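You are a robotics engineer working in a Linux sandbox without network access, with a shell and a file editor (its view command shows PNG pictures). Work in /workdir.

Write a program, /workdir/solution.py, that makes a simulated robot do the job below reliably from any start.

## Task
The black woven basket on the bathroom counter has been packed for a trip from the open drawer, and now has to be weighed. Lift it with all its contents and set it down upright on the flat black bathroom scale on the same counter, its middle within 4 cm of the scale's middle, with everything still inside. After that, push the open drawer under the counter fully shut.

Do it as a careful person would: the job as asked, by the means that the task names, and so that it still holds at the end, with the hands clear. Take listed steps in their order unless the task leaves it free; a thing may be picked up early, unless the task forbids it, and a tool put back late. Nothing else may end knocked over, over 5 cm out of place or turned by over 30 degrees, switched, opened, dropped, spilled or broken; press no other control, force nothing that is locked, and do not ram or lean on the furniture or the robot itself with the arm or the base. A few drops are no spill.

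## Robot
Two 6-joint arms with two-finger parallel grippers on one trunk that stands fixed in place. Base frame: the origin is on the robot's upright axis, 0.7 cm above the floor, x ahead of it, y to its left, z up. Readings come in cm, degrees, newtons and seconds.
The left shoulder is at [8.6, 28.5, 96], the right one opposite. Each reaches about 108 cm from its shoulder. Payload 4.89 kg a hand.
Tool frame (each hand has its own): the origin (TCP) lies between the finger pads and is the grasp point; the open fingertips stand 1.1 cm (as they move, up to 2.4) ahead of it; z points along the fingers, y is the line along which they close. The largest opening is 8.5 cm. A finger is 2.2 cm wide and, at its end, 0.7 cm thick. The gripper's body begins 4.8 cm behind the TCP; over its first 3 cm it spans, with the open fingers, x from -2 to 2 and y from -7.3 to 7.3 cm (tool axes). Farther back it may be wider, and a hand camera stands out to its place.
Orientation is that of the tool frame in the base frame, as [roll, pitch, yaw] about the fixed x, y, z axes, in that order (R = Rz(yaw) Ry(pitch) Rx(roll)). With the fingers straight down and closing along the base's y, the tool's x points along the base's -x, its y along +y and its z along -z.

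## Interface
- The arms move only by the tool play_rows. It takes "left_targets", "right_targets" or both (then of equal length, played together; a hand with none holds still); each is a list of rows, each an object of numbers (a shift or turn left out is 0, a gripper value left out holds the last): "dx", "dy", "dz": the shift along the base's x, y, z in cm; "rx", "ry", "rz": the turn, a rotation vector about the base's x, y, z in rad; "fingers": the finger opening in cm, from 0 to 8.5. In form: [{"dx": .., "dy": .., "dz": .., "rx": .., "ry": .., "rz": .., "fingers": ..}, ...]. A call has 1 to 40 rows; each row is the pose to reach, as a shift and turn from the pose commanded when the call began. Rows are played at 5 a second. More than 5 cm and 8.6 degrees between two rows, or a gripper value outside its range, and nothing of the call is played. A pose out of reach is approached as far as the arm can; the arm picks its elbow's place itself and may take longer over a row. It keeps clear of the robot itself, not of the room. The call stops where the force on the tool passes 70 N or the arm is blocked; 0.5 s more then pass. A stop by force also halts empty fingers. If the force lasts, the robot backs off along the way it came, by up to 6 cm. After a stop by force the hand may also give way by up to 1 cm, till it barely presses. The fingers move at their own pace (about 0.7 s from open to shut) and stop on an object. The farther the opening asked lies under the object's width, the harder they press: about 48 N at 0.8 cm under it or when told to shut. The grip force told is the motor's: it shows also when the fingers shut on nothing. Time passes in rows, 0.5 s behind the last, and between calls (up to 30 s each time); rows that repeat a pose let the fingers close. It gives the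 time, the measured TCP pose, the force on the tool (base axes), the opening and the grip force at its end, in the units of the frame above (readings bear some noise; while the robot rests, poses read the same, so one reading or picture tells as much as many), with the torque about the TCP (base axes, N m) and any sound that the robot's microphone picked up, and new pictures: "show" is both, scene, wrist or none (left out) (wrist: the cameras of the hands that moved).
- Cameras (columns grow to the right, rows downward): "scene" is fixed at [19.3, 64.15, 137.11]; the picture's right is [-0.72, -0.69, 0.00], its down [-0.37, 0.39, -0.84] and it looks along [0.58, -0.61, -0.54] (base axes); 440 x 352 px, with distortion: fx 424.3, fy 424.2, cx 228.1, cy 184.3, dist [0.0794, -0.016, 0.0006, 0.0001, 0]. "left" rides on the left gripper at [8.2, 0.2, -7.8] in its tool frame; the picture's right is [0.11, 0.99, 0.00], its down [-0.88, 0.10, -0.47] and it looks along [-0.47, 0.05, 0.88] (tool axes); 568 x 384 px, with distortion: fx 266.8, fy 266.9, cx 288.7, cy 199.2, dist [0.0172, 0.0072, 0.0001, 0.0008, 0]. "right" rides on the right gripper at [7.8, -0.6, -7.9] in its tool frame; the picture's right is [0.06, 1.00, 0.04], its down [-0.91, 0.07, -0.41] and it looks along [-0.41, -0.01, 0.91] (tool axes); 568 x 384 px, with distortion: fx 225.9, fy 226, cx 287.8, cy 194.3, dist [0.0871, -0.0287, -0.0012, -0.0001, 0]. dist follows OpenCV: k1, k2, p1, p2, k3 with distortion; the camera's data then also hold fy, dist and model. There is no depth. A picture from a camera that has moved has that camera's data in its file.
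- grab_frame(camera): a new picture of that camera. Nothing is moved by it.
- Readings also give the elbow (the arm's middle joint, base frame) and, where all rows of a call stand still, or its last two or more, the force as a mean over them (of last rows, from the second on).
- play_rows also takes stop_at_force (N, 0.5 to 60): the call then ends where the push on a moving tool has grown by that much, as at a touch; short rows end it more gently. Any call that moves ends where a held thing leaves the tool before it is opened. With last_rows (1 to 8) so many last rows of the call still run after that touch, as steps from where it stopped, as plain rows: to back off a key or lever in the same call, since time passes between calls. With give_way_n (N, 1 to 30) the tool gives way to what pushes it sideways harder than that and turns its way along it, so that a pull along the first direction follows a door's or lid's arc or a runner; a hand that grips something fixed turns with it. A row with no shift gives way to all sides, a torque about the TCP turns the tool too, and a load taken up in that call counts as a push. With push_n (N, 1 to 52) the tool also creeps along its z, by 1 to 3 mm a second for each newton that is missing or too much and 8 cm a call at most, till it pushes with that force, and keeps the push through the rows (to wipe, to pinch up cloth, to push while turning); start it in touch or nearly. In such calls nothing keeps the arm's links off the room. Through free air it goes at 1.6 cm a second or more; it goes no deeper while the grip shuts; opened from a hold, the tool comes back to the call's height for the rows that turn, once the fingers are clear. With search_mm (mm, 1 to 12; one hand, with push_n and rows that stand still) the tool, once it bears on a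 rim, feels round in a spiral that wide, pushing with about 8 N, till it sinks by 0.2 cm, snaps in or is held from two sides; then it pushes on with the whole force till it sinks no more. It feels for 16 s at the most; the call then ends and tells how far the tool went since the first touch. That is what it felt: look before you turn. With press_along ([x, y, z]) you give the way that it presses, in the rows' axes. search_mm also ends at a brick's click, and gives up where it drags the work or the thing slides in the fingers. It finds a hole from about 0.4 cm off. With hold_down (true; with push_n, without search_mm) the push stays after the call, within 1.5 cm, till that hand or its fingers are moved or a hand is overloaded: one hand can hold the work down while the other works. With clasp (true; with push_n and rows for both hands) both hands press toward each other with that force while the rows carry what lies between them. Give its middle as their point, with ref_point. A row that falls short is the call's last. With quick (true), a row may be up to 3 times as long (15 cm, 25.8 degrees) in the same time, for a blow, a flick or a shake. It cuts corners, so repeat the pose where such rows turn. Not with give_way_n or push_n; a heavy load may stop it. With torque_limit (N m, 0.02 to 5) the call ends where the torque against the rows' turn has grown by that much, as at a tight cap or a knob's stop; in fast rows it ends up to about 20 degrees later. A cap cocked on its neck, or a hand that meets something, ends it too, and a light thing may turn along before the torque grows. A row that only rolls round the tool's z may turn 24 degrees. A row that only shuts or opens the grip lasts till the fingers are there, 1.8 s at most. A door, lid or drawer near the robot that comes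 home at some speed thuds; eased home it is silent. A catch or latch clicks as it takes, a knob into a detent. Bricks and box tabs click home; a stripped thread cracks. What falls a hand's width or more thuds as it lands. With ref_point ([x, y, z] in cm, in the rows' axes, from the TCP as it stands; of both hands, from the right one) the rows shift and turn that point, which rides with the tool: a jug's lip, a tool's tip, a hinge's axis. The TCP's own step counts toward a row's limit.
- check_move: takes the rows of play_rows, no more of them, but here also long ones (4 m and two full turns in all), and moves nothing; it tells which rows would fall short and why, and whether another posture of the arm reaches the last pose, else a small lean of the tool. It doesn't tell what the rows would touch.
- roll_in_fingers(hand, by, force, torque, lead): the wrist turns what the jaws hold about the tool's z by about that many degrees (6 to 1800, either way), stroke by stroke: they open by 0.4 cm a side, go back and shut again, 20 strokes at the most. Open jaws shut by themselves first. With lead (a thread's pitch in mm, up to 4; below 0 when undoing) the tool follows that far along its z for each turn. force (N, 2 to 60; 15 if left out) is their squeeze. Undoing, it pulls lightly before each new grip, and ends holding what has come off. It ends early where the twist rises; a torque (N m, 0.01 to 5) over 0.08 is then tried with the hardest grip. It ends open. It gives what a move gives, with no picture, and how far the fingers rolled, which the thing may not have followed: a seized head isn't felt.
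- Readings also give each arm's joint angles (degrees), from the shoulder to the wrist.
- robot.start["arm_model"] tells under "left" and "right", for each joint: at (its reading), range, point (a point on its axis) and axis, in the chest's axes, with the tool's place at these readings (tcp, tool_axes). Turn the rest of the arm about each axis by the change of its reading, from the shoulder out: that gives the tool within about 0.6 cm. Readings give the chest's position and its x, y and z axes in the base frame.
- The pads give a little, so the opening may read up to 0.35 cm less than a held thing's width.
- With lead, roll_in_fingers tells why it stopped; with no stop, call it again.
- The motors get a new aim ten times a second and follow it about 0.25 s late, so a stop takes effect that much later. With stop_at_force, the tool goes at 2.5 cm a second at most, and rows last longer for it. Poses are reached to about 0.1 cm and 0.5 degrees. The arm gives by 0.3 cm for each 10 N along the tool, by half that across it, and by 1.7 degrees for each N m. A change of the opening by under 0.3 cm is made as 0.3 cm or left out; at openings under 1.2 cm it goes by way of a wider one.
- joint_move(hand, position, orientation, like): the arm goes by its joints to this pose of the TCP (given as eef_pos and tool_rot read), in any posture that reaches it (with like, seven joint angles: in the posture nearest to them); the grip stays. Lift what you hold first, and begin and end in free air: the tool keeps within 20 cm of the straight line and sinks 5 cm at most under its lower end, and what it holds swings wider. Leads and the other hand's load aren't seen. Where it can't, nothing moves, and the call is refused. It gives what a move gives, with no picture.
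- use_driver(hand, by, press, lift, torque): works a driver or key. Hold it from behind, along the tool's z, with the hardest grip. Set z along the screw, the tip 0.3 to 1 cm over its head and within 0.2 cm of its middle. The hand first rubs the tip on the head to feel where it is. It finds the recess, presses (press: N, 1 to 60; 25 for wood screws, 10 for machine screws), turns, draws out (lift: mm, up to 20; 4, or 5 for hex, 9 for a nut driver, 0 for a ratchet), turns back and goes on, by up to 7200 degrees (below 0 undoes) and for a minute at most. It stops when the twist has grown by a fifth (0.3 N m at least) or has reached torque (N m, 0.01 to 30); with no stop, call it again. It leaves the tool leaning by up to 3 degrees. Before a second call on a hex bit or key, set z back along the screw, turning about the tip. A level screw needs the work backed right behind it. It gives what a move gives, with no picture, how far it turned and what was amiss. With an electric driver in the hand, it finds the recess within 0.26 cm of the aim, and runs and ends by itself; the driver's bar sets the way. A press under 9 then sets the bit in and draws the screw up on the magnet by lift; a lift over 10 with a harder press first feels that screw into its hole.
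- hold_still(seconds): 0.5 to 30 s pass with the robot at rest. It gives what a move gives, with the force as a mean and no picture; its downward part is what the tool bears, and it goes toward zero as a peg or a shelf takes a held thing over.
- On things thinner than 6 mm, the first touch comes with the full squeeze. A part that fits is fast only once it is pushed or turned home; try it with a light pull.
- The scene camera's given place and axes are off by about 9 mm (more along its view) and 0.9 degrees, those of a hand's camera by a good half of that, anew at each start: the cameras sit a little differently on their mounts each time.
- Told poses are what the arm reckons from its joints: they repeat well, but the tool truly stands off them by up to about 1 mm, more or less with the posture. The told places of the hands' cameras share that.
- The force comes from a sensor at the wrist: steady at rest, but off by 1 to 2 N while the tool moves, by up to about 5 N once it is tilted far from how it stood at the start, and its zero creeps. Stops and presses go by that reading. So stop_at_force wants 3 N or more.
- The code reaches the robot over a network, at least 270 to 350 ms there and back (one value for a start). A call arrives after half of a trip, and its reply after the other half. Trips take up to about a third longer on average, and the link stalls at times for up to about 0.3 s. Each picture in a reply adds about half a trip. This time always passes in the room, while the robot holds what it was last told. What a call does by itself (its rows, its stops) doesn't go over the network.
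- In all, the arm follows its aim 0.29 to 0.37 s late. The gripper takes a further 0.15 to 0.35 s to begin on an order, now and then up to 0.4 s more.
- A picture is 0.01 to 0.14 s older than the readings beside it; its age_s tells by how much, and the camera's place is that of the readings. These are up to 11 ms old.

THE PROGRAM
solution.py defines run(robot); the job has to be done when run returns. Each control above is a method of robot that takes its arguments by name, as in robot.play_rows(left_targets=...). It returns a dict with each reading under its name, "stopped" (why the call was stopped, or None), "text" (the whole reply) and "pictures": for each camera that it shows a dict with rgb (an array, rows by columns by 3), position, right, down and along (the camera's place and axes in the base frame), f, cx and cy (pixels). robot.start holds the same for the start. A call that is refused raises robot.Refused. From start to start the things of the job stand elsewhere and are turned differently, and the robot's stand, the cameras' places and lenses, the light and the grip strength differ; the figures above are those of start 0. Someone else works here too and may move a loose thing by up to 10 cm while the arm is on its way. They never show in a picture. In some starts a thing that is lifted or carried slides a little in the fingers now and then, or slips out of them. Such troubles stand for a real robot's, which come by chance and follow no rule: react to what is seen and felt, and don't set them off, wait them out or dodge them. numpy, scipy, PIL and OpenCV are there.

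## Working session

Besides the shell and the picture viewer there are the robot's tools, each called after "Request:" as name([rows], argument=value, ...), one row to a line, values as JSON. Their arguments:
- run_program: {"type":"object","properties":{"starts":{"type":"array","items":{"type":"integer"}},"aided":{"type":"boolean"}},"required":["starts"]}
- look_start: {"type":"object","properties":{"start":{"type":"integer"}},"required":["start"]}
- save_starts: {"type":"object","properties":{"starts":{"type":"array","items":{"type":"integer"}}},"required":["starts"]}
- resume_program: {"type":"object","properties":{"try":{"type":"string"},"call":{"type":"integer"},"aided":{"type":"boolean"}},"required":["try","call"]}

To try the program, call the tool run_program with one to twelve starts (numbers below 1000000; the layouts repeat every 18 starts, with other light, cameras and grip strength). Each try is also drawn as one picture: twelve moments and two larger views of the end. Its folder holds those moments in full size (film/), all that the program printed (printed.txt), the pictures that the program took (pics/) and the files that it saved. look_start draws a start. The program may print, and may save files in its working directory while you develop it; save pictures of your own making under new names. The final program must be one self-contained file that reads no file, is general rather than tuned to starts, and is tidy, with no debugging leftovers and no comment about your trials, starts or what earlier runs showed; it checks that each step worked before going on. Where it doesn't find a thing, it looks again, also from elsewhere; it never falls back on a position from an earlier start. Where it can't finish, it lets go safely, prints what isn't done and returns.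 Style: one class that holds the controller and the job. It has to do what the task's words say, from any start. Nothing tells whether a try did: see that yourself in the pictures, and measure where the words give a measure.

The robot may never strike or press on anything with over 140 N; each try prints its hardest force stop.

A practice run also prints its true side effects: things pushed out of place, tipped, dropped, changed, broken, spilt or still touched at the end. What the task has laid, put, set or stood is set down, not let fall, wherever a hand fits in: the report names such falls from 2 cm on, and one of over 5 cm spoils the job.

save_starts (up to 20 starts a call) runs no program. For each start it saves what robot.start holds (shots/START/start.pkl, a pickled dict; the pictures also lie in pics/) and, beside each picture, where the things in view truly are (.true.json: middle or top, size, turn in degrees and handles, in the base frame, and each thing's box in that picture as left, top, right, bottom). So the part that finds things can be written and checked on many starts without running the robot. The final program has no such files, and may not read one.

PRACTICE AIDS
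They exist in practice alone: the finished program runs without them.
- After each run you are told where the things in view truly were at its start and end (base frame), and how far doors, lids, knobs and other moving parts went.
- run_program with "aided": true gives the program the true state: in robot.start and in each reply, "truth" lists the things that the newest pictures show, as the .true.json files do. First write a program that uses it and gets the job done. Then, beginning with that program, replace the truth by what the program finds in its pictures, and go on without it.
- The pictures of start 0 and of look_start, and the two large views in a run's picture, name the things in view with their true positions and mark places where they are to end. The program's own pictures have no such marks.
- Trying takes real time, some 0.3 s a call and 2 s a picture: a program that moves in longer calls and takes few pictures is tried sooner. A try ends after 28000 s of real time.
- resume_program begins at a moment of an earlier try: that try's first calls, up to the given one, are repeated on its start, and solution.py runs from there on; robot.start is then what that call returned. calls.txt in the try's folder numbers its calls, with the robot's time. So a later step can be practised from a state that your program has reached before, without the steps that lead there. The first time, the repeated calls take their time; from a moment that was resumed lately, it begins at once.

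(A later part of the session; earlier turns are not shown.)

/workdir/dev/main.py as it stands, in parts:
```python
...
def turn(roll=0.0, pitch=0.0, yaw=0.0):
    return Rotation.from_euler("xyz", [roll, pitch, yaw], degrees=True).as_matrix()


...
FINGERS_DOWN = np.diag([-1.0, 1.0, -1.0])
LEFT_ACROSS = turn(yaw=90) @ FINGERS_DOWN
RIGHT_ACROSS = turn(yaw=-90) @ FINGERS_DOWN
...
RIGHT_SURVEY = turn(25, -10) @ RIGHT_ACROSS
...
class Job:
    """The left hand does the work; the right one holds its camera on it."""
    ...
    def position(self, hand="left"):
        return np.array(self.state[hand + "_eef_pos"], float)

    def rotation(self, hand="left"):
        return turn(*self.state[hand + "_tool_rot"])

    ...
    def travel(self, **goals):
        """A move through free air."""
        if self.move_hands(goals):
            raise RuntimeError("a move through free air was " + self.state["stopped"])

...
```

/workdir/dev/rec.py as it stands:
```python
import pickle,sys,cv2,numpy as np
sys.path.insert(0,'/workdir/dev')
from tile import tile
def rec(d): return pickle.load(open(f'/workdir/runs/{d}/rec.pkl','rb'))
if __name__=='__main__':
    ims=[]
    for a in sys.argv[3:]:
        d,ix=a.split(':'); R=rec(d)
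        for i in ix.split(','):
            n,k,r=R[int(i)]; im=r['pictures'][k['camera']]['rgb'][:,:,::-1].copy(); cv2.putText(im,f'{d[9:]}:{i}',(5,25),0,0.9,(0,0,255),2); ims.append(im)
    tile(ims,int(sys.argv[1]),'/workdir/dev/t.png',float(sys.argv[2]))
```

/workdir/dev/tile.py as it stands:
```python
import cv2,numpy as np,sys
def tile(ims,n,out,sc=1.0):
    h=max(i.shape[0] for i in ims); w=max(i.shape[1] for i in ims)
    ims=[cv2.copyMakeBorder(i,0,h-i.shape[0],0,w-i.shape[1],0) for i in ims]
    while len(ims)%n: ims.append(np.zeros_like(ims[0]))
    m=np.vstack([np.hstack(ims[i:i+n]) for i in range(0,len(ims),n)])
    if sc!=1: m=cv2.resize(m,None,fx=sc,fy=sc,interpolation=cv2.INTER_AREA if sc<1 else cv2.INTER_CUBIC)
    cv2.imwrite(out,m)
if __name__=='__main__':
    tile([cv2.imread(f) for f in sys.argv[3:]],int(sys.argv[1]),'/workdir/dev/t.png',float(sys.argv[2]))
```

View /workdir/runs/012_start112/film.png

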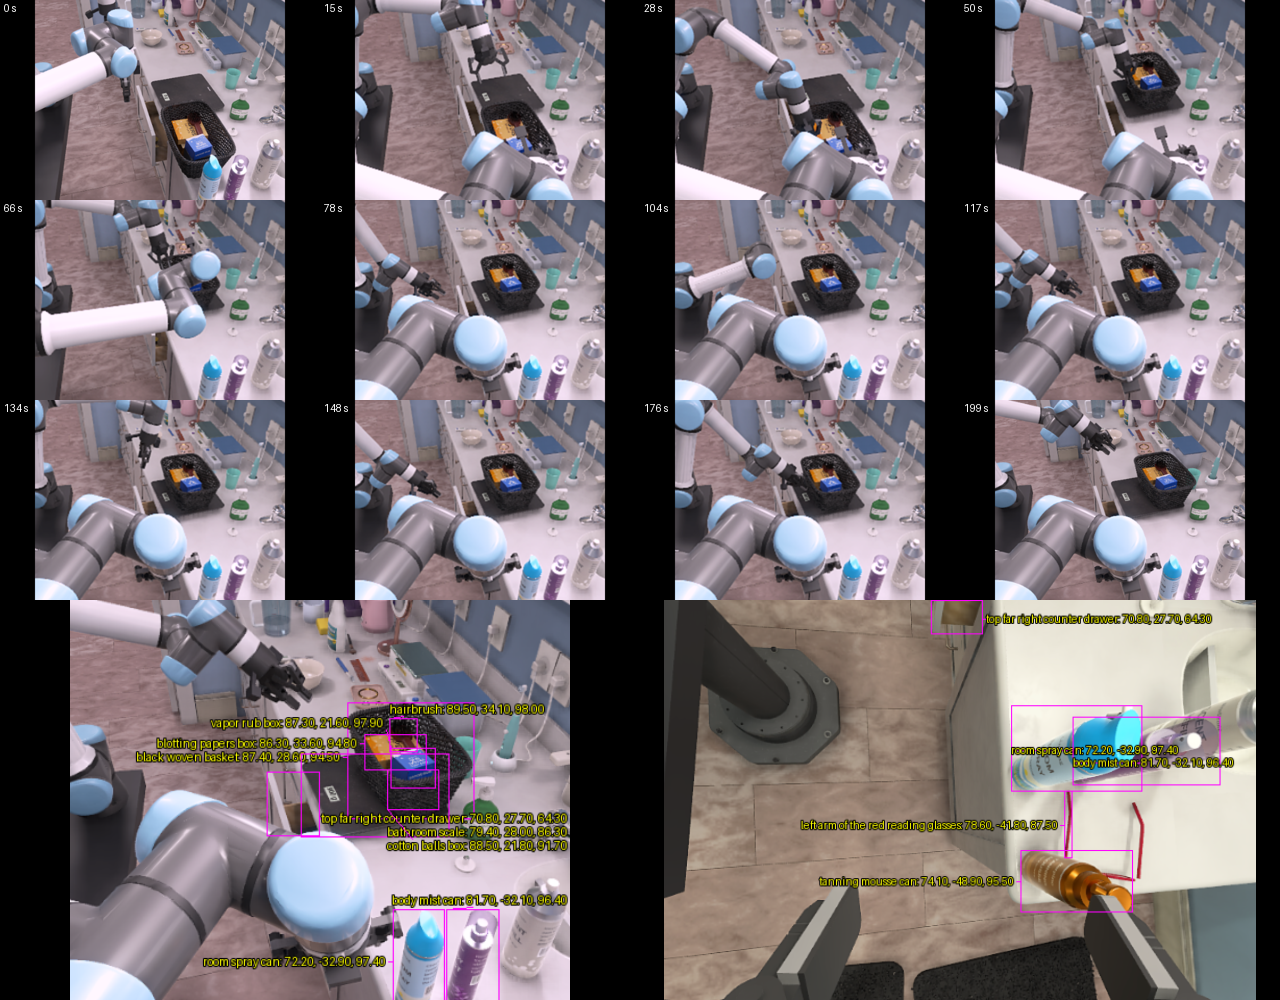

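```bash
cd /workdir && python3 -c "
import pickle,json
import sys; sys.path.insert(0,'dev')
from rec import rec
for d,ix in (('012_start112',[30,32,33,34,38,40]),('012_start119',[30,32]),('012_start118',[30,32,33,34,38,40]),('012_start111',[32,33,34,35,36,37,38,39,40])):
    R=rec(d)
    for i in ix:
        r=R[i][2]
        if 'left_elbow' in r: print(d,i,r['left_eef_pos'],r['left_tool_rot'],r['left_joint angles'],r['left_elbow'])
st=pickle.load(open('shots/0/start.pkl','rb'))
print(st['arm_model']['left'])
"
cat shots/4/pics/*scene*.true.json 2>/dev/null | head -c 5000; ls shots/4 shots/4/pics
```

```text
012_start112 30 [38.9, 23.07, 108.21] [179.9, 2.9, -179.8] [9.7, -20.0, 0.0, 115.9, 98.7, 90.6, 9.9] [-8.51, 43.8, 135.89]
012_start112 32 [44.13, 25.04, 93.38] [-133.0, 13.1, -112.5] [0.7, -0.9, 0.0, 159.2, 206.3, 82.7, 65.8] [5.41, 41.31, 138.52]
012_start112 33 [44.15, 25.05, 93.36] [-133.1, 13.1, -112.5] [0.7, -0.8, 0.0, 159.2, 206.3, 82.6, 65.7] [5.41, 41.31, 138.52]
012_start112 34 [53.47, 26.63, 68.83] [-132.9, 13.2, -112.5] [-2.6, 66.4, 0.0, 138.6, 252.8, 80.2, 63.5] [44.9, 43.12, 113.0]
012_start112 38 [53.66, 26.62, 68.93] [-128.6, 5.5, -104.2] [-2.5, 69.0, 0.0, 137.6, 257.7, 80.4, 75.2] [45.71, 43.0, 111.2]
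012_start112 40 [48.91, 27.41, 69.13] [-129.4, 7.5, -105.7] [-4.6, 74.0, 0.0, 143.6, 267.8, 79.0, 71.3] [46.78, 44.61, 107.69]
012_start119 30 [37.87, 9.06, 98.65] [179.9, 3.1, 179.7] [29.9, -3.8, 0.0, 118.0, 116.8, 91.6, 29.5] [3.21, 42.8, 138.4]
012_start119 32 [46.54, 7.88, 79.81] [-119.7, 3.8, -99.3] [36.9, 51.6, 0.0, 134.5, 242.8, 115.5, 101.4] [32.19, 21.48, 122.41]
012_start118 30 [38.88, 25.4, 102.46] [179.9, 3.1, 179.9] [5.8, -20.5, 0.0, 124.9, 107.5, 90.4, 5.7] [-8.89, 42.8, 135.8]
012_start118 32 [59.61, 12.09, 107.59] [-179.8, -15.0, 179.8] [15.0, 23.1, 0.0, 69.2, 77.9, 86.1, 14.2] [22.01, 36.98, 135.1]
012_start118 34 [42.64, 12.2, 102.52] [-179.9, 2.9, 179.9] [23.2, -4.0, 0.0, 112.1, 110.8, 91.0, 23.1] [3.0, 42.53, 138.4]
012_start118 38 [54.24, 12.2, 63.87] [-114.9, -0.1, -87.6] [30.0, 79.7, 0.0, 112.8, 253.7, 119.1, 105.0] [41.9, 20.51, 103.61]
012_start118 40 [54.32, 12.2, 63.85] [-114.9, -0.1, -87.6] [30.0, 79.7, 0.0, 112.7, 253.6, 119.0, 105.0] [41.9, 20.51, 103.61]
012_start111 32 [52.16, 15.54, 104.81] [-179.8, -14.9, 179.8] [13.5, 12.0, 0.0, 88.1, 85.7, 86.4, 12.9] [14.39, 39.2, 137.61]
012_start111 34 [35.0, 15.59, 99.79] [179.9, 3.1, -179.6] [23.2, -14.8, 0.0, 125.1, 113.1, 91.3, 23.6] [-4.29, 45.6, 137.1]
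012_start111 36 [60.46, 16.2, 104.93] [179.9, -15.1, 179.9] [11.3, 22.2, 0.0, 74.4, 81.8, 87.2, 10.9] [21.61, 38.2, 135.41]
012_start111 38 [43.36, 16.18, 99.99] [-179.9, 3.1, -180.0] [18.0, -5.5, 0.0, 117.5, 114.9, 90.9, 18.0] [1.89, 42.6, 138.3]
012_start111 40 [48.07, 15.77, 79.38] [-114.9, -0.2, -87.5] [30.1, 57.5, 0.0, 136.7, 255.4, 119.2, 105.3] [36.69, 23.4, 118.81]
{'at': [-10.99, -2.34, 0.0, 96.52, 94.18, 90.0, -10.99], 'range': [[-170.0, 170.0], [-95.0, 112.0], [0.0, 0.0], [2.0, 164.0], [-66.0, 273.0], [-170.0, 170.0], [-175.0, 175.0]], 'point': [[6.0, 42.0, 0.0], [8.63, 28.45, 0.0], [8.63, 28.45, 0.0], [4.43, 40.98, 42.46], [42.81, 48.43, 39.61], [45.23, 35.97, 39.61], [55.04, 37.87, 29.61]], 'axis': [[0.0, 0.0, -1.0], [-0.1906, 0.9817, 0.0], [0.0, 0.0, 0.0], [-0.1906, 0.9817, 0.0], [0.1906, -0.9817, 0.0], [0.9817, 0.1906, 0.0], [0.0, 0.0, 1.0]], 'slides': [False, False, False, False, False, False, False], 'tcp': [55.05, 37.87, 15.41], 'tool_axes': [[-1.0, 0.0001, 0.0], [0.0001, 1.0, 0.0], [0.0, 0.0, -1.0]]}
{"time_s": 0.0, "things": [{"name": "black woven basket", "centre": [73.9, -8.2, 92.1], "size": [23.2, 33.5, 13.9], "yaw": -173.0, "tilt": 0, "foot_top_z": [85.1, 99.0], "box": [233, 169, 444, 361]}, {"name": "bathroom scale pan", "top": [81.3, 28.3, 87.6], "size": [28.5, 22.7], "yaw": -82.0}, {"name": "top far right counter drawer", "centre": [72.5, 27.9, 64.3], "handles": [[53.1, 26.2, 68.7]], "moves": "slides", "axis": [-1.0, -0.09, 0.0], "now": 10.32, "shut_open": [0.0, 39.2], "box": [158, 171, 249, 344]}, {"name": "vapor rub box", "centre": [73.5, -15.1, 95.4], "size": [7.7, 7.0, 5.2], "yaw": -165.0, "tilt": 0, "foot_top_z": [92.8, 98.0], "box": [309, 238, 385, 307]}, {"name": "blotting papers box", "centre": [73.0, -3.1, 92.3], "size": [11.4, 12.9, 3.1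], "yaw": -87.0, "tilt": 0, "foot_top_z": [90.8, 93.9], "box": [260, 214, 352, 272]}, {"name": "hairbrush", "centre": [76.3, -2.8, 95.5], "size": [15.5, 5.7, 3.3], "yaw": 91.0, "tilt": 0, "foot_top_z": [93.9, 97.2], "box": [294, 192, 345, 246]}, {"name": "bathroom scale", "centre": [79.4, 28.0, 86.3], "size": [31.0, 31.0, 2.5], "yaw": -82.0, "tilt": 0, "foot_top_z": [85.1, 87.6], "box": [191, 135, 360, 220]}, {"name": "heat patches box", "centre": [73.4, -4.1, 88.2], "size": [12.9, 11.4, 5.2], "yaw": -83.0, "tilt": 0, "foot_top_z": [85.6, 90.8], "box": [297, 269, 311, 283]}, {"name": "cotton balls box", "centre": [74.7, -15.0, 89.2], "size": [10.8, 7.2, 7.2], "yaw": -173.0, "tilt": 0, "foot_top_z": [85.6, 92.8], "box": [307, 275, 394, 337]}, {"name": "room spray can", "centre": [72.2, -32.9, 97.4], "size": [6.1, 6.0, 24.6], "yaw": -90.0, "tilt": 0, "foot_top_z": [85.1, 109.7], "box": [388, 274, 445, 365]}]}shots/4:
pics
start.pkl

shots/4/pics:
000_left.json
000_left.png
000_left.true.json
000_right.json
000_right.png
000_right.true.json
000_scene.json
000_scene.png
000_scene.true.json
```

```bash
cd /workdir/dev && cat > probe.py <<'EOF'


def run(robot):
    import pickle
    j=Job(robot); out={}
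    j.travel(**{hand: (np.r_[min(j.position(hand)[0], 60), j.position(hand)[1], 123], None, 8.5) for hand in ("left", "right")})
    for hand,ACROSS in (("left",LEFT_ACROSS),("right",RIGHT_ACROSS)):
        if hand=="left":
            j.travel(left=(np.array([42,18,104.]),ACROSS,5.5),right=(np.array([55,-45,124.]),RIGHT_SURVEY,None))
        else:
            j.travel(left=(np.array([50,55,124.]),FINGERS_DOWN,5.5))
            j.travel(right=(np.array([42,0,120.]),ACROSS,5.5))
            j.travel(right=(np.array([42,10,104.]),ACROSS,5.5))
        print(hand,j.position(hand))
        for h in [(53,27,69),(54,7,60),(49,27,69),(49,7,60),(49,16,62),(54,-2,62),(54,36,66),(64,25,66)]:
            line=''
            for p in (65,50,40):
                for psi in (-35,-20,0,20,35):
                    R=turn(pitch=-p)@turn(roll=psi)@ACROSS
                    h=np.array(h,float); z=R[:,2]
                    way=[(h+(-11,0,8),ACROSS),(h-4*z,R),(h,R),(h+(10,0,0),R),(h+(10,0,0)-6*z,R)]
                    rows=[dict(zip(("dx","dy","dz","rx","ry","rz"),np.r_[a-j.position(hand),Rotation.from_matrix(b@j.rotation(hand).T).as_rotvec()].tolist())) for a,b in way]
                    r=robot.check_move(**{hand+"_targets":rows})
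                    k=[v for n,v in r.items() if 'short' in n]
                    out[hand,tuple(h),p,psi]=(z,r['text'])
                    line+=' .' if not k else ' X'
                line+=' |'
            print(hand,h,line)
    pickle.dump(out,open('probe.pkl','wb'))
EOF
cat main.py probe.py > ../solution.py
```

```text
(no output)
```

Request:
run_program(starts=[4], aided=true)

```text
start 4: the program ran to its end; ended at 100 s after 245 calls; force stops 0; side effects: none; picture: runs/014_start4/film.png
truly, at the start (base frame, cm): black woven basket middle [73.9, -8.2, 92.1], turned -173.0 degrees; bathroom scale pan top [81.3, 28.3, 87.6], turned -82.0 degrees; top far right counter drawer middle [72.5, 27.9, 64.3], slid to 10.32 (shut 0.0, open 39.2); vapor rub box middle [73.5, -15.1, 95.4], turned -165.0 degrees; blotting papers box middle [73.0, -3.1, 92.3], turned -87.0 degrees; hairbrush middle [76.3, -2.8, 95.5], turned 91.0 degrees; bathroom scale middle [79.4, 28.0, 86.3], turned -82.0 degrees; heat patches box middle [73.4, -4.1, 88.2], turned -83.0 degrees; cotton balls box middle [74.7, -15.0, 89.2], turned -173.0 degrees; room spray can middle [72.2, -32.9, 97.4], turned -90.0 degrees
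truly, at the end (base frame, cm): black woven basket middle [73.9, -8.2, 92.1], turned -173.0 degrees; bathroom scale pan top [81.3, 28.3, 87.6], turned -82.0 degrees; top far right counter drawer middle [72.5, 27.9, 64.3], slid to 10.32 (shut 0.0, open 39.2); blotting papers box middle [73.0, -3.1, 92.3], turned -87.0 degrees; hairbrush middle [76.3, -2.8, 95.5], turned 91.0 degrees; heat patches box middle [73.4, -4.1, 88.2], turned -83.0 degrees; vapor rub box middle [73.5, -15.1, 95.4], turned -165.0 degrees; cotton balls box middle [74.7, -15.0, 89.2], turned -173.0 degrees
truly, parts that move: top far right counter drawer slides from 0 (shut) to 392 (open) mm: 103.2 at the start, 103.2 to 103.2 on the way, 103.2 at the end; left arm of the red reading glasses turns from 0 (shut) to 80 (open) degrees: 0 at the start, 0 to 0 on the way, 0 at the end
left [ 42.    17.98 104.  ]
left [53. 27. 69.]  X X X . . | X X . . . | . . . . . |
left [54.  7. 60.]  . . . . . | . . . . . | . . . . . |
left [49. 27. 69.]  X X X X X | X X X X . | X X . . . |
left [49.  7. 60.]  X X X X X | . . X . . | . . . . . |
left [49. 16. 62.]  X X X X X | X X X X . | . . . . . |
left [54. -2. 62.]  . . . . . | . . . . . | . . . . . |
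left [54. 36. 66.]  X X X X . | X X X . . | . . . . . |
left [64. 25. 66.]  . . . . . | . . . . . | . . . . . |
right [ 42.01  10.03 103.98]
right [53. 27. 69.]  X . . . . | X . . . . | X . . . . |
right [54.  7. 60.]  . . . . . | . . . . . | . . . . . |
right [49. 27. 69.]  X X X . . | X . . . . | X . . . . |
right [49.  7. 60.]  X X X . . | . . . . . | . . . . . |
right [49. 16. 62.]  X X X . . | X . . . . | . . . . . |
right [54. -2. 62.]  . . . . . | . . . . . | . . . . . |
right [54. 36. 66.]  X X X . . | X X . . . | X X . . . |
right [64. 25. 66.]  X X . . . | X X . . . | X X . . . |
```

```bash
cd /workdir && cat runs/012_start114/log.txt | cut -c1-200 | head -36; echo; cat runs/013_start114/log.txt | cut -c1-230 | head -50
```

```text
1 survey 2.1 [59.96, 34.24, 123.01] [-0.3, -0.1, -0.1] [0.01, -0.02, -0.02] 8.53 0.1  
2 survey 5.7 [78.04, 17.96, 121.94] [0.2, -0.1, -0.3] [-0.03, 0.04, 0.03] 8.53 0.0  
5 survey 9.2 [77.99, 35.99, 122.08] [0.1, -0.5, 0.8] [0.09, 0.05, 0.03] 8.53 0.1  
  LOC basket 2 [74.01, -18.1, 75.09, 0.0, 0.0, -0.02, 0.94] sight 0.94 share 0.96 score 1.06 
  LOC scale 2 [82.45, 33.3, 75.68, 0.0, 0.0, 7.03, 0.94] sight 0.88 share 0.92 score 0.79 
8 inspect_basket 16.4 [64.99, -12.1, 108.39] [0.2, 1.0, 0.1] [-0.15, 0.04, 0.0] 8.53 0.0  
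  LOC basket 1 [73.64, -18.0, 75.97, -0.0, 0.0, 0.71, 0.94] sight 0.94 share 0.91 score 0.47 
10 grip_basket 19.5 [62.15, -18.61, 95.12] [0.5, 0.7, 0.1] [-0.09, 0.08, 0.0] 5.04 0.1  
  LOC basket 1 [73.84, -18.5, 75.08, -0.01, -0.0, 0.26, 0.94] sight 0.83 share 0.87 score 0.47 
12 grip_basket 24.5 [63.88, -18.59, 87.93] [0.2, 0.7, 0.2] [-0.09, 0.05, 0.02] 5.04 0.1  
13 grip_basket 26.5 [63.88, -18.59, 87.94] [0.0, 0.3, 0.3] [-0.04, 0.03, 0.03] 2.65 0.0  
14 grip_basket 31.0 [64.9, -18.57, 83.38] [-0.8, 0.4, 1.0] [-0.01, -0.02, 0.06] 2.65 0.0  stopped in row 19 (left hand): TOUCH
  LOC basket 1 [74.06, -18.27, 74.83, -0.0, 0.0, 0.57, 0.94] sight 0.69 share 0.86 score 0.40 
16 grip_basket 33.8 [64.93, -18.53, 83.44] [2.1, 1.2, 0.4] [-0.01, 0.27, -0.04] 0.69 80.2  
17 carry_to 36.8 [64.81, -18.53, 87.38] [0.0, 0.4, -5.9] [-0.17, 0.6, 0.01] 0.69 79.2  
18 carry_to 58.7 [74.26, 31.8, 87.33] [0.3, -0.1, -6.4] [-0.19, 0.62, 0.01] 0.69 80.0  
19 carry_to_scale 62.3 [74.3, 31.8, 87.4] [-0.3, 0.2, -5.9] [-0.21, 0.58, 0.02] 0.69 79.9  
  LOC scale 2 [82.7, 33.2, 76.15, 0.0, 0.0, 6.68, 0.94] sight 0.32 share 0.94 score 0.23 
22 set_down_basket 65.5 [74.3, 31.81, 86.98] [0.9, 0.9, -4.2] [0.02, 0.62, -0.06] 0.69 80.0  stopped in row 5 (left hand): TOUCH
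23 set_down_basket 67.0 [74.23, 31.76, 86.81] [0.0, -0.5, -0.8] [0.31, 0.5, -0.04] 0.69 80.3  
24 release_basket 69.4 [74.2, 31.77, 86.78] [0.8, 0.2, 0.5] [-0.03, 0.13, -0.02] 2.65 0.2  
25 release_basket 75.0 [71.81, 31.33, 97.39] [0.3, 0.1, -0.4] [-0.06, 0.05, -0.01] 2.65 0.1  
26 inspect_basket 77.0 [74.11, 39.23, 111.76] [0.6, 0.3, 0.4] [-0.05, 0.09, -0.02] 8.53 0.1  
  LOC basket 1 [82.59, 33.06, 77.97, -0.46, 2.44, 3.99, 0.94] sight 1.00 share 0.86 score 0.53 
28 view_drawer 81.5 [59.49, 28.25, 103.61] [-0.5, 0.3, 1.4] [-0.02, -0.11, -0.01] 8.53 0.0  
30 view_drawer 84.1 [42.41, 28.34, 98.51] [0.3, -0.2, 0.5] [0.05, 0.05, -0.01] 8.53 0.0  
  LOC drawer 2 [61.27, 14.65, 71.89, -0.0, -0.0, 1.65, 0.94] sight 0.96 share 0.99 score 0.88 
32 view_drawer 87.2 [63.27, 14.63, 103.85] [0.0, 0.4, 0.9] [-0.06, -0.01, 0.0] 8.53 0.1  
34 view_drawer 89.8 [46.25, 14.72, 98.92] [0.6, -0.2, 0.5] [0.06, 0.11, 0.01] 8.53 0.0  
  LOC drawer 2 [61.27, 14.58, 71.82, 0.0, -0.0, 1.8, 0.94] sight 1.00 share 0.99 score 0.93 
  OPEN 9.26 (/k 9.80) handle [57.78, 14.47, 60.48]
36 grip_handle 94.7 [51.16, 14.23, 78.48] [0.4, 0.5, -0.8] [0.02, -0.04, -0.03] 5.52 0.1  
37 grip_handle 96.9 [53.24, 14.33, 60.51] [1.0, -0.2, -1.1] [0.05, -0.03, 0.08] 5.52 0.0  
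38 grip_handle 100.7 [58.04, 14.51, 60.49] [-2.5, 1.0, -0.9] [0.04, -0.16, 0.15] 5.52 0.0  
39 grip_handle 103.1 [58.17, 14.47, 60.49] [0.0, -0.5, -0.8] [0.06, -0.03, 0.09] 3.23 0.1  
40 grip_handle 105.3 [58.17, 14.47, 60.49] [-0.2, -0.2, -1.4] [0.04, -0.14, 0.06] 2.24 0.1  

1 survey 2.1 [60.02, 34.21, 123.01] [-0.3, -0.1, -0.3] [0.01, -0.03, -0.01] 8.53 0.1 [74.2, -17.8, 81.3] -180.0 0 [-1.0, -6.1] [2.8, 4.6] 9.26 
2 survey 5.7 [78.01, 17.94, 121.99] [0.4, 0.0, -0.1] [-0.04, 0.04, 0.01] 8.53 0.0 [74.2, -17.8, 81.3] -180.0 0 [-1.0, -6.1] [2.8, 4.6] 9.26 
5 survey 9.0 [77.95, 36.05, 122.04] [0.0, -0.1, 0.2] [-0.01, 0.0, 0.02] 8.53 0.0 [74.2, -17.8, 81.3] -180.0 0 [-1.0, -6.1] [2.8, 4.6] 9.26 
  LOC basket 2 [74.0, -18.08, 74.96, 0.0, 0.0, 0.05, 0.94] sight 0.94 share 0.96 score 1.06 
  LOC scale 2 [82.46, 33.33, 75.62, 0.0, 0.0, 6.98, 0.95] sight 0.88 share 0.91 score 0.80 
8 inspect_basket 16.1 [64.96, -12.06, 108.3] [0.3, 0.2, 0.1] [-0.04, 0.05, 0.01] 8.53 0.0 [74.2, -17.8, 81.3] -180.0 0 [-1.0, -6.1] [2.8, 4.6] 9.26 
  LOC basket 1 [73.64, -17.99, 75.92, 0.0, 0.0, 0.83, 0.94] sight 0.95 share 0.92 score 0.47 
10 grip_basket 19.1 [62.23, -18.66, 95.09] [0.5, 0.5, 0.4] [-0.05, 0.11, -0.01] 5.04 0.1 [74.2, -17.8, 81.3] -180.0 0 [-1.0, -6.1] [2.8, 4.6] 9.26 
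  LOC basket 1 [73.82, -18.48, 75.06, -0.01, -0.0, 0.15, 0.94] sight 0.84 share 0.87 score 0.47 
12 grip_basket 24.2 [63.8, -18.6, 87.78] [0.3, 0.6, 0.4] [-0.09, 0.07, 0.01] 5.04 0.1 [74.2, -17.8, 81.3] -180.0 0 [-1.0, -6.1] [2.8, 4.6] 9.26 
13 grip_basket 26.2 [63.8, -18.61, 87.78] [0.4, 0.7, 0.1] [-0.12, 0.06, 0.01] 2.65 0.1 [74.2, -17.8, 81.3] -180.0 0 [-1.0, -6.1] [2.8, 4.6] 9.26 
14 grip_basket 30.6 [64.91, -18.6, 83.37] [-1.0, 0.3, 0.1] [-0.03, -0.12, 0.08] 2.65 0.0 [74.2, -17.8, 81.3] -180.0 0 [-1.0, -6.1] [2.8, 4.6] 9.26 stopped in row 18 (left hand): TOUCH
  LOC basket 1 [74.11, -18.2, 74.73, -0.0, 0.0, 0.48, 0.94] sight 0.68 share 0.87 score 0.40 
16 grip_basket 33.3 [64.88, -18.6, 83.46] [0.5, 0.6, -0.2] [-0.41, 0.27, -0.04] 0.69 79.8 [73.9, -17.9, 81.3] -180.0 0 [-1.1, -6.1] [2.8, 4.6] 9.26 
17 carry_to 36.3 [64.81, -18.54, 87.39] [-0.1, 0.0, -6.3] [-0.16, 0.58, 0.01] 0.69 80.2 [73.8, -17.8, 85.3] -180.0 0 [-1.1, -6.1] [2.8, 4.6] 9.26 
18 carry_to 39.8 [65.7, -14.02, 87.36] [-0.1, -0.1, -6.1] [-0.14, 0.59, 0.03] 0.69 79.8 [74.7, -13.1, 85.3] -179.0 1 [-1.1, -6.2] [2.8, 4.5] 9.26 
19 carry_to 43.2 [66.46, -9.37, 87.42] [0.7, -0.1, -5.7] [-0.13, 0.7, 0.0] 0.69 79.7 [75.5, -8.4, 85.3] -179.0 0 [-1.1, -6.2] [2.8, 4.6] 9.26 
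20 carry_to 46.6 [67.41, -4.8, 87.35] [0.1, 0.6, -6.3] [-0.26, 0.59, 0.01] 0.69 79.7 [76.4, -3.8, 85.2] -178.0 0 [-1.1, -6.1] [2.9, 4.6] 9.26 
21 carry_to 50.0 [68.26, -0.22, 87.41] [0.6, -0.2, -6.0] [-0.16, 0.66, 0.0] 0.69 79.4 [77.3, 0.9, 85.3] -177.0 0 [-1.2, -6.0] [2.7, 4.6] 9.26 
22 carry_to 53.4 [69.08, 4.33, 87.42] [0.4, 0.1, -5.9] [-0.18, 0.66, 0.01] 0.69 79.2 [78.1, 5.6, 85.3] -177.0 0 [-1.1, -6.1] [2.7, 4.6] 9.26 
23 carry_to 56.8 [69.95, 8.98, 87.37] [0.2, 0.3, -6.0] [-0.23, 0.6, 0.01] 0.69 79.3 [78.9, 10.3, 85.2] -176.0 0 [-1.1, -6.1] [2.8, 4.5] 9.26 
24 carry_to 60.2 [70.79, 13.45, 87.36] [0.0, -0.3, -5.5] [-0.13, 0.61, 0.03] 0.69 79.0 [79.8, 14.8, 85.3] -176.0 0 [-1.1, -6.0] [2.7, 4.6] 9.26 
25 carry_to 63.6 [71.71, 18.09, 87.44] [0.3, 0.0, -6.1] [-0.21, 0.62, 0.01] 0.69 79.8 [80.7, 19.6, 85.3] -175.0 0 [-1.2, -6.1] [2.8, 4.5] 9.26 
26 carry_to 67.0 [72.42, 22.71, 87.39] [0.1, 0.6, -5.9] [-0.26, 0.61, -0.01] 0.69 79.8 [81.4, 24.3, 85.3] -174.0 1 [-1.2, -6.1] [2.8, 4.5] 9.26 
27 carry_to 70.5 [73.41, 27.26, 87.35] [0.6, -0.1, -5.7] [-0.18, 0.68, -0.01] 0.69 80.1 [82.4, 28.9, 85.2] -174.0 1 [-1.2, -6.1] [2.8, 4.5] 9.26 
28 carry_to 73.9 [74.3, 31.84, 87.37] [-0.2, 0.5, -5.6] [-0.28, 0.58, 0.04] 0.69 79.8 [83.3, 33.6, 85.2] -174.0 0 [-1.1, -6.1] [2.7, 4.5] 9.26 
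29 carry_to_scale 77.5 [74.29, 31.84, 87.37] [-0.3, -0.4, -5.3] [-0.15, 0.58, 0.05] 0.69 80.2 [83.2, 33.6, 85.2] -174.0 0 [-1.0, -6.1] [2.8, 4.5] 9.26 
  LOC scale 2 [82.72, 33.23, 76.17, 0.0, 0.0, 6.71, 0.95] sight 0.32 share 0.94 score 0.23 
32 set_down_basket 81.6 [74.28, 31.77, 85.68] [0.1, 1.2, -4.2] [-0.29, 0.56, 0.0] 0.69 80.0 [83.2, 33.5, 83.6] -174.0 0 [-1.0, -6.1] [2.8, 4.6] 9.26 stopped in row 10 (left hand): TOUCH
33 set_down_basket 83.0 [74.29, 31.87, 85.65] [0.8, -1.1, 3.3] [-0.09, 0.59, -0.07] 0.69 79.3 [83.2, 33.6, 83.5] -173.0 0 [-1.2, -6.1] [2.9, 4.6] 9.26 
34 release_basket 85.8 [74.18, 31.86, 85.66] [0.0, 0.4, 0.5] [-0.04, 0.01, 0.0] 2.6 0.1 [83.2, 33.6, 83.5] -174.0 0 [-1.1, -6.1] [2.7, 4.6] 9.26 
35 release_basket 91.5 [71.82, 31.54, 96.15] [0.9, -0.1, 0.2] [0.02, 0.14, -0.05] 2.6 0.1 [83.2, 33.6, 83.5] -174.0 0 [-1.1, -6.1] [2.7, 4.6] 9.26 
36 inspect_basket 93.5 [74.28, 39.52, 110.48] [0.7, -0.2, 0.0] [-0.03, 0.08, -0.01] 8.53 0.1 [83.2, 33.6, 83.5] -174.0 0 [-1.1, -6.1] [2.7, 4.6] 9.26 
  LOC basket 1 [82.45, 33.36, 77.97, -0.12, 1.09, 6.04, 0.94] sight 1.00 share 0.88 score 0.53 
```

```bash
cd /workdir && python3 dev/rec.py 3 0.9 012_start114:20,21,27 013_start114:30,31,37
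```

```text
(no output)
```

View /workdir/dev/t.png

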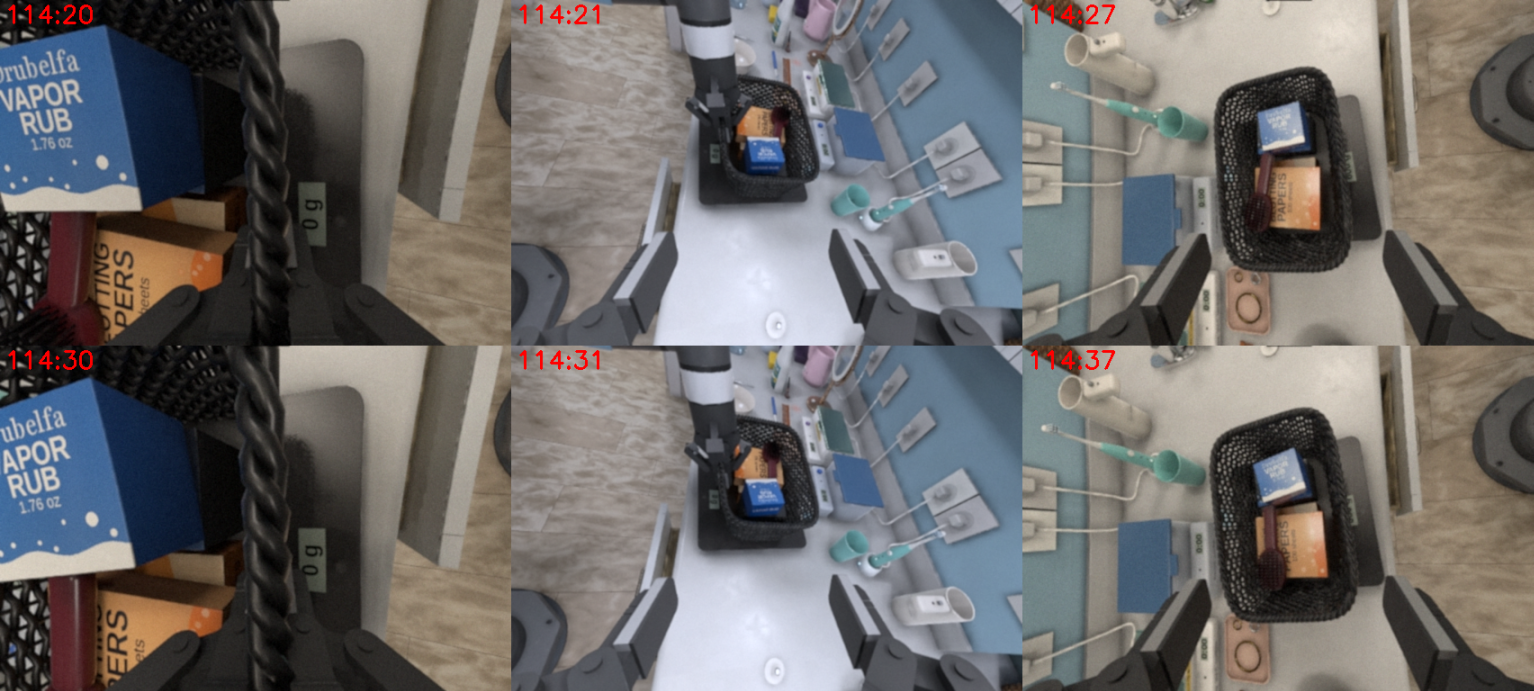

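```bash
cd /workdir && cat runs/012_start120/log.txt | cut -c1-200 | head -62; grep -H "LOC scale" runs/01[123]*/log.txt | cut -c1-150; cat dev/summ.py | head -30
```

```text
1 survey 1.6 [52.27, 37.29, 123.03] [-0.5, -0.1, 0.0] [0.0, -0.06, -0.01] 8.5 0.0  
2 survey 5.3 [78.03, 17.96, 121.99] [-1.1, -1.4, 1.7] [0.21, -0.1, 0.07] 8.5 0.0  
5 survey 8.6 [78.0, 36.07, 121.97] [-1.1, -1.6, 1.5] [0.23, -0.11, 0.08] 8.5 0.0  
  LOC basket 2 [76.53, -14.31, 80.14, -0.0, -0.0, 2.76, 0.99] sight 0.85 share 0.96 score 0.81 
  LOC scale 2 [85.52, 20.29, 79.97, 0.0, -0.0, 1.2, 0.99] sight 0.98 share 0.97 score 1.15 
8 inspect_basket 15.5 [67.51, -8.36, 114.15] [-1.2, -1.9, 2.2] [0.3, -0.08, 0.12] 8.5 0.1  
  LOC basket 1 [76.71, -13.82, 80.33, 0.0, -0.0, 2.65, 0.99] sight 0.92 share 0.75 score 0.28 
10 grip_basket 18.4 [64.77, -14.87, 100.11] [-0.8, -1.7, 1.3] [0.24, -0.06, 0.08] 5.03 0.1  
  LOC basket 1 [76.56, -14.62, 79.24, -0.01, -0.0, 4.43, 0.99] sight 0.87 share 0.85 score 0.35 
12 grip_basket 23.5 [66.43, -14.82, 92.81] [-1.1, -1.3, 1.4] [0.16, -0.09, 0.09] 5.03 0.2  
13 grip_basket 25.4 [66.42, -14.81, 92.81] [-0.9, -1.6, 1.3] [0.21, -0.06, 0.09] 2.65 0.0  
14 grip_basket 29.5 [67.4, -14.75, 88.8] [-0.6, -1.9, 1.8] [0.23, 0.0, 0.08] 2.65 0.0  stopped in row 16 (left hand): TOUCH
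  LOC basket 1 [76.73, -14.58, 79.11, -0.01, 0.0, 3.82, 0.99] sight 0.68 share 0.86 score 0.28 
16 grip_basket 32.2 [67.4, -14.74, 88.9] [-0.9, -1.9, 1.4] [0.16, 0.21, 0.18] 0.7 19.6  
17 carry_to 35.3 [67.29, -14.73, 92.88] [-0.7, -1.6, -8.9] [0.01, 0.84, 0.06] 0.86 19.9  
18 carry_to 41.3 [70.34, -3.4, 93.07] [-0.6, -1.2, -5.3] [0.27, 0.29, 0.07] 1.6 5.1  stopped in row 14 (left hand): TOUCH
19 set_down_basket 44.1 [70.37, -3.42, 91.17] [-0.4, -1.8, -6.7] [0.21, 0.61, 0.04] 0.82 19.7  stopped in row 10 (left hand): TOUCH
20 set_down_basket 45.4 [70.37, -3.43, 91.14] [-0.2, -1.7, -2.7] [0.6, 0.51, 0.07] 0.82 19.5  
21 release_basket 47.6 [70.33, -3.45, 91.13] [-0.5, -1.7, 1.1] [0.21, -0.02, 0.07] 2.57 0.0  
22 release_basket 53.2 [67.84, -3.62, 101.63] [-0.8, -1.8, 0.8] [0.22, -0.08, 0.07] 2.57 0.2  
23 inspect_basket 55.3 [70.87, 3.28, 116.1] [-1.0, -2.0, 1.1] [0.23, -0.09, 0.11] 8.46 0.1  
  LOC basket 1 [79.97, -2.34, 81.48, 4.07, 1.7, 0.38, 0.99] sight 0.93 share 0.71 score 0.33 
25 grip_basket 58.2 [68.59, -4.38, 101.52] [-0.4, -1.2, 0.8] [0.15, -0.02, 0.05] 4.99 0.0  
  LOC basket 1 [78.19, -4.91, 84.21, 0.0, -0.0, -3.82, 0.99] sight 0.75 share 0.92 score 0.40 
27 inspect_basket 60.9 [71.37, 2.78, 115.5] [-1.4, -2.3, 1.6] [0.3, -0.12, 0.15] 8.46 0.1  
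  LOC basket 1 [80.57, -2.82, 80.67, 4.05, 0.68, -0.76, 0.99] sight 0.93 share 0.71 score 0.34 
29 grip_basket 63.8 [68.76, -4.59, 100.44] [-0.6, -1.1, 0.9] [0.15, -0.02, 0.06] 4.99 0.1  
  LOC basket 1 [78.87, -4.49, 83.17, 0.01, -0.0, -4.08, 0.99] sight 0.75 share 0.89 score 0.39 
31 grip_basket 68.6 [70.47, -4.01, 93.23] [-0.5, -1.1, 1.1] [0.13, -0.03, 0.07] 4.99 0.0  
32 grip_basket 70.6 [70.46, -4.02, 93.24] [-0.5, -1.3, 1.0] [0.16, -0.03, 0.07] 2.61 0.0  
33 grip_basket 74.0 [71.05, -3.83, 90.42] [-0.8, -1.4, 1.8] [0.17, -0.03, 0.06] 2.61 0.0  stopped in row 12 (left hand): TOUCH
  LOC basket 1 [78.92, -3.94, 82.78, 4.05, 0.68, -2.15, 0.99] sight 0.69 share 0.89 score 0.38 
35 grip_basket 77.6 [71.0, -3.87, 90.47] [0.2, -0.9, 0.6] [0.24, 0.03, 0.15] 0.7 19.8  
36 carry_to 80.1 [70.81, -3.27, 93.01] [-0.6, -1.9, -8.5] [0.11, 0.86, 0.06] 0.86 19.8  
37 carry_to 91.0 [76.78, 19.62, 92.91] [-0.3, -1.8, -7.9] [0.08, 0.91, 0.05] 0.9 19.2  
38 carry_to_scale 93.5 [76.79, 19.61, 92.91] [-0.4, -1.9, -8.1] [0.08, 0.92, 0.06] 0.9 19.6  
  LOC scale 2 [85.28, 20.04, 79.5, -0.0, -0.0, 1.21, 0.99] sight 0.34 share 0.97 score 0.40 
41 set_down_basket 97.3 [76.77, 19.62, 91.59] [-0.3, -1.6, -7.5] [-0.03, 0.76, 0.07] 0.86 20.1  stopped in row 8 (left hand): TOUCH
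42 set_down_basket 98.7 [76.79, 19.64, 91.4] [-0.6, -1.2, -4.6] [-0.29, 0.51, 0.1] 0.82 19.6  
43 release_basket 101.2 [76.87, 19.64, 91.24] [-0.9, -1.9, 1.5] [0.27, -0.06, 0.09] 2.65 0.2  
44 release_basket 106.9 [74.28, 19.76, 101.96] [-0.7, -2.0, 0.5] [0.24, -0.08, 0.07] 2.65 0.0  
45 inspect_basket 108.9 [77.27, 26.25, 116.31] [-1.0, -2.9, 1.5] [0.35, -0.07, 0.11] 8.5 0.0  
  LOC basket 1 [86.3, 20.49, 82.63, 0.0, 1.73, 0.63, 0.99] sight 0.92 share 0.80 score 0.46 
47 view_drawer 113.3 [62.57, 15.37, 108.28] [0.1, 1.2, 0.9] [-0.15, -0.02, 0.06] 8.5 0.0  
49 view_drawer 115.8 [45.48, 15.33, 103.21] [0.3, -0.1, 0.4] [0.02, 0.06, 0.01] 8.5 0.0  
  LOC drawer 2 [64.39, 19.46, 76.23, 0.0, -0.0, 1.13, 0.99] sight 0.97 share 0.97 score 0.78 
  OPEN 9.71 (/k 9.80) handle [60.72, 19.39, 64.34]
51 grip_handle 120.5 [54.12, 19.21, 82.37] [1.4, -7.0, 1.1] [0.37, 0.24, 0.83] 5.54 0.1  
52 grip_handle 122.6 [56.11, 19.31, 64.35] [1.2, -6.3, 1.0] [0.33, 0.24, 0.74] 5.54 0.1  
53 grip_handle 126.4 [61.04, 19.42, 64.33] [-2.5, -4.8, 1.3] [0.29, 0.1, 0.75] 5.54 0.3  
54 grip_handle 128.8 [61.06, 19.42, 64.34] [1.0, -6.6, 1.4] [0.34, 0.28, 0.79] 3.2 0.1  
55 grip_handle 131.0 [61.05, 19.42, 64.34] [1.3, -6.5, 1.3] [0.34, 0.28, 0.78] 2.18 0.1  
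56 grip_handle 133.2 [61.05, 19.42, 64.34] [1.2, -6.3, 1.1] [0.32, 0.23, 0.76] 1.44 0.0  
57 grip_handle 135.3 [61.04, 19.42, 64.29] [0.1, -6.7, 1.4] [0.3, 0.32, 1.04] 0.94 19.7  
58 push_drawer 139.7 [66.89, 19.54, 64.3] [-1.8, -5.6, 1.0] [0.27, 0.24, 0.97] 0.94 19.1  
59 push_drawer 147.7 [69.89, 19.61, 64.3] [0.2, -6.2, 0.8] [0.29, 0.25, 0.78] 0.94 20.3  stopped in row 36 (left hand): TOUCH
60 push_drawer 150.0 [69.89, 19.61, 64.3] [0.1, -6.2, 0.8] [0.29, 0.25, 0.76] 0.94 20.1  stopped in row 7 (left hand): TOUCH
61 release_handle 152.0 [69.89, 19.61, 64.3] [0.9, -6.5, 0.8] [0.32, 0.17, 0.77] 4.02 0.1  
62 release_handle 154.5 [59.94, 19.4, 64.32] [1.5, -6.4, 0.8] [0.36, 0.22, 0.77] 4.02 0.0  
63 release_handle 156.6 [55.92, 19.36, 84.32] [1.3, -6.7, 0.4] [0.36, 0.16, 0.79] 4.02 0.0  
runs/011_start14/log.txt:  LOC scale 2 [84.04, 31.13, 77.41, -0.0, -0.0, -7.74, 0.96] sight 0.93 share 0.94 score 0.97 
runs/011_start14/log.txt:  LOC scale 2 [83.9, 31.71, 78.52, -0.0, 0.0, -7.81, 0.96] sight 0.33 share 0.89 score 0.28 
runs/011_start17/log.txt:  LOC scale 2 [84.27, 21.19, 84.29, 0.0, 0.0, -0.01, 1.06] sight 0.91 share 0.97 score 0.96 
runs/011_start17/log.txt:  LOC scale 2 [84.78, 21.67, 85.58, -0.0, -0.0, -0.06, 1.06] sight 0.33 share 0.97 score 0.32 
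runs/011_start5/log.txt:  LOC scale 2 [89.96, 9.2, 85.35, 0.0, -0.0, -12.75, 1.07] sight 0.75 share 0.88 score 0.52 
runs/011_start5/log.txt:  LOC scale 2 [89.92, 10.36, 85.53, 0.0, -0.0, -13.09, 1.07] sight 0.26 share 0.72 score 0.13 
runs/011_start8/log.txt:  LOC scale 2 [84.98, 23.47, 75.77, -0.0, -0.0, -12.36, 0.95] sight 1.00 share 0.91 score 0.77 
runs/011_start8/log.txt:  LOC scale 2 [84.04, 24.25, 76.58, -0.0, 0.0, -12.67, 0.95] sight 0.34 share 0.69 score 0.15 
runs/012_start108/log.txt:  LOC scale 2 [77.94, 24.63, 78.48, 0.0, -0.0, 8.48, 1.0] sight 0.91 share 0.95 score 0.99 
runs/012_start108/log.txt:  LOC scale 2 [76.31, 25.43, 80.45, -0.0, 0.0, 9.43, 1.0] sight 0.28 share 0.68 score 0.15 
runs/012_start109/log.txt:  LOC scale 2 [86.63, 23.98, 78.58, -0.0, 0.0, -13.71, 0.96] sight 1.00 share 0.99 score 1.29 
runs/012_start109/log.txt:  LOC scale 2 [86.91, 24.39, 78.46, 0.0, 0.0, -13.9, 0.96] sight 0.29 share 0.83 score 0.27 
runs/012_start110/log.txt:  LOC scale 2 [80.14, 21.14, 84.84, 0.0, 0.0, 2.05, 1.06] sight 0.93 share 0.86 score 0.74 
runs/012_start110/log.txt:  LOC scale 2 [78.42, 21.47, 85.9, -0.0, -0.0, 2.22, 1.06] sight 0.33 share 0.80 score 0.26 
runs/012_start111/log.txt:  LOC scale 2 [77.15, 20.05, 76.64, -0.0, 0.0, 2.32, 0.98] sight 0.92 share 0.79 score 0.50 
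runs/012_start111/log.txt:  LOC scale 2 [75.1, 20.57, 77.53, -0.0, -0.0, 2.49, 0.98] sight 0.32 share 0.80 score 0.16 
runs/012_start111/log.txt:  LOC scale 2 [74.85, 21.25, 79.0, -0.0, 0.0, 2.48, 0.98] sight 0.25 share 0.78 score 0.17 
runs/012_start112/log.txt:  LOC scale 2 [78.94, 27.96, 85.49, 0.0, 0.0, 7.77, 1.06] sight 0.87 share 0.88 score 0.79 
runs/012_start112/log.txt:  LOC scale 2 [79.2, 28.78, 87.19, -0.0, 0.0, 7.8, 1.06] sight 0.25 share 0.93 score 0.20 
runs/012_start114/log.txt:  LOC scale 2 [82.45, 33.3, 75.68, 0.0, 0.0, 7.03, 0.94] sight 0.88 share 0.92 score 0.79 
runs/012_start114/log.txt:  LOC scale 2 [82.7, 33.2, 76.15, 0.0, 0.0, 6.68, 0.94] sight 0.32 share 0.94 score 0.23 
runs/012_start115/log.txt:  LOC scale 2 [93.18, 30.32, 82.37, -0.0, -0.01, -6.34, 1.05] sight 0.84 share 0.97 score 0.82 
runs/012_start115/log.txt:  LOC scale 2 [93.39, 30.76, 83.34, -0.0, -0.0, -6.54, 1.05] sight 0.31 share 0.89 score 0.32 
runs/012_start117/log.txt:  LOC scale 2 [88.81, 14.14, 85.03, -0.01, -0.01, -25.09, 1.07] sight 0.92 share 0.90 score 0.88 
runs/012_start117/log.txt:  LOC scale 2 [88.41, 14.29, 84.63, -0.0, -0.0, -25.31, 1.07] sight 0.30 share 0.67 score 0.13 
runs/012_start118/log.txt:  LOC scale 2 [78.87, 30.37, 79.9, -0.0, -0.0, -11.5, 0.99] sight 0.86 share 0.99 score 0.85 
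runs/012_start118/log.txt:  LOC scale 2 [77.87, 30.95, 80.34, -0.0, 0.0, -11.46, 0.99] sight 0.30 share 0.69 score 0.19 
runs/012_start119/log.txt:  LOC scale 2 [77.89, 14.02, 74.3, -0.0, 0.0, -2.84, 0.94] sight 0.97 share 0.97 score 0.74 
runs/012_start119/log.txt:  LOC scale 2 [77.77, 14.36, 75.0, -0.0, 0.0, -3.1, 0.94] sight 0.32 share 0.92 score 0.33 
runs/012_start120/log.txt:  LOC scale 2 [85.52, 20.29, 79.97, 0.0, -0.0, 1.2, 0.99] sight 0.98 share 0.97 score 1.15 
runs/012_start120/log.txt:  LOC scale 2 [85.28, 20.04, 79.5, -0.0, -0.0, 1.21, 0.99] sight 0.34 share 0.97 score 0.40 
runs/012_start121/log.txt:  LOC scale 2 [80.08, 23.31, 89.65, -0.0, -0.01, 3.24, 1.1] sight 0.92 share 0.82 score 0.79 
runs/012_start121/log.txt:  LOC scale 2 [79.29, 23.55, 90.18, -0.0, -0.0, 2.92, 1.1] sight 0.29 share 0.88 score 0.22 
runs/013_start114/log.txt:  LOC scale 2 [82.46, 33.33, 75.62, 0.0, 0.0, 6.98, 0.95] sight 0.88 share 0.91 score 0.80 
runs/013_start114/log.txt:  LOC scale 2 [82.72, 33.23, 76.17, 0.0, 0.0, 6.71, 0.95] sight 0.32 share 0.94 score 0.23 
import json,pickle,sys,glob
import numpy as np
def truth(s):
    d={}
    for c in ['scene','left','right']:
        for t in json.load(open(f'/workdir/shots/{s}/pics/000_{c}.true.json'))['things']:
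            d[t['name']]=t
    return d
if __name__=='__main__':
  for s in range(20):
    d=truth(s); st=pickle.load(open(f'shots/{s}/start.pkl','rb'))
    print('==',s,st['left_eef_pos'],st['right_eef_pos'],st['pictures']['scene']['position'],st['pictures']['scene']['along'])
    for n,t in d.items():
        t=dict(t); t.pop('box',0); t.pop('name')
        if any(k in n for k in['basket','scale','drawer']): print('  ',n,t)
    print('   others',[(n,t.get('centre')) for n,t in d.items() if not any(k in n for k in['basket','scale','drawer'])])
  print(st.keys()); print(st['arm_model']); print(st['text']); print({k:v for k,v in st['pictures']['left'].items() if k!='rgb'})
```

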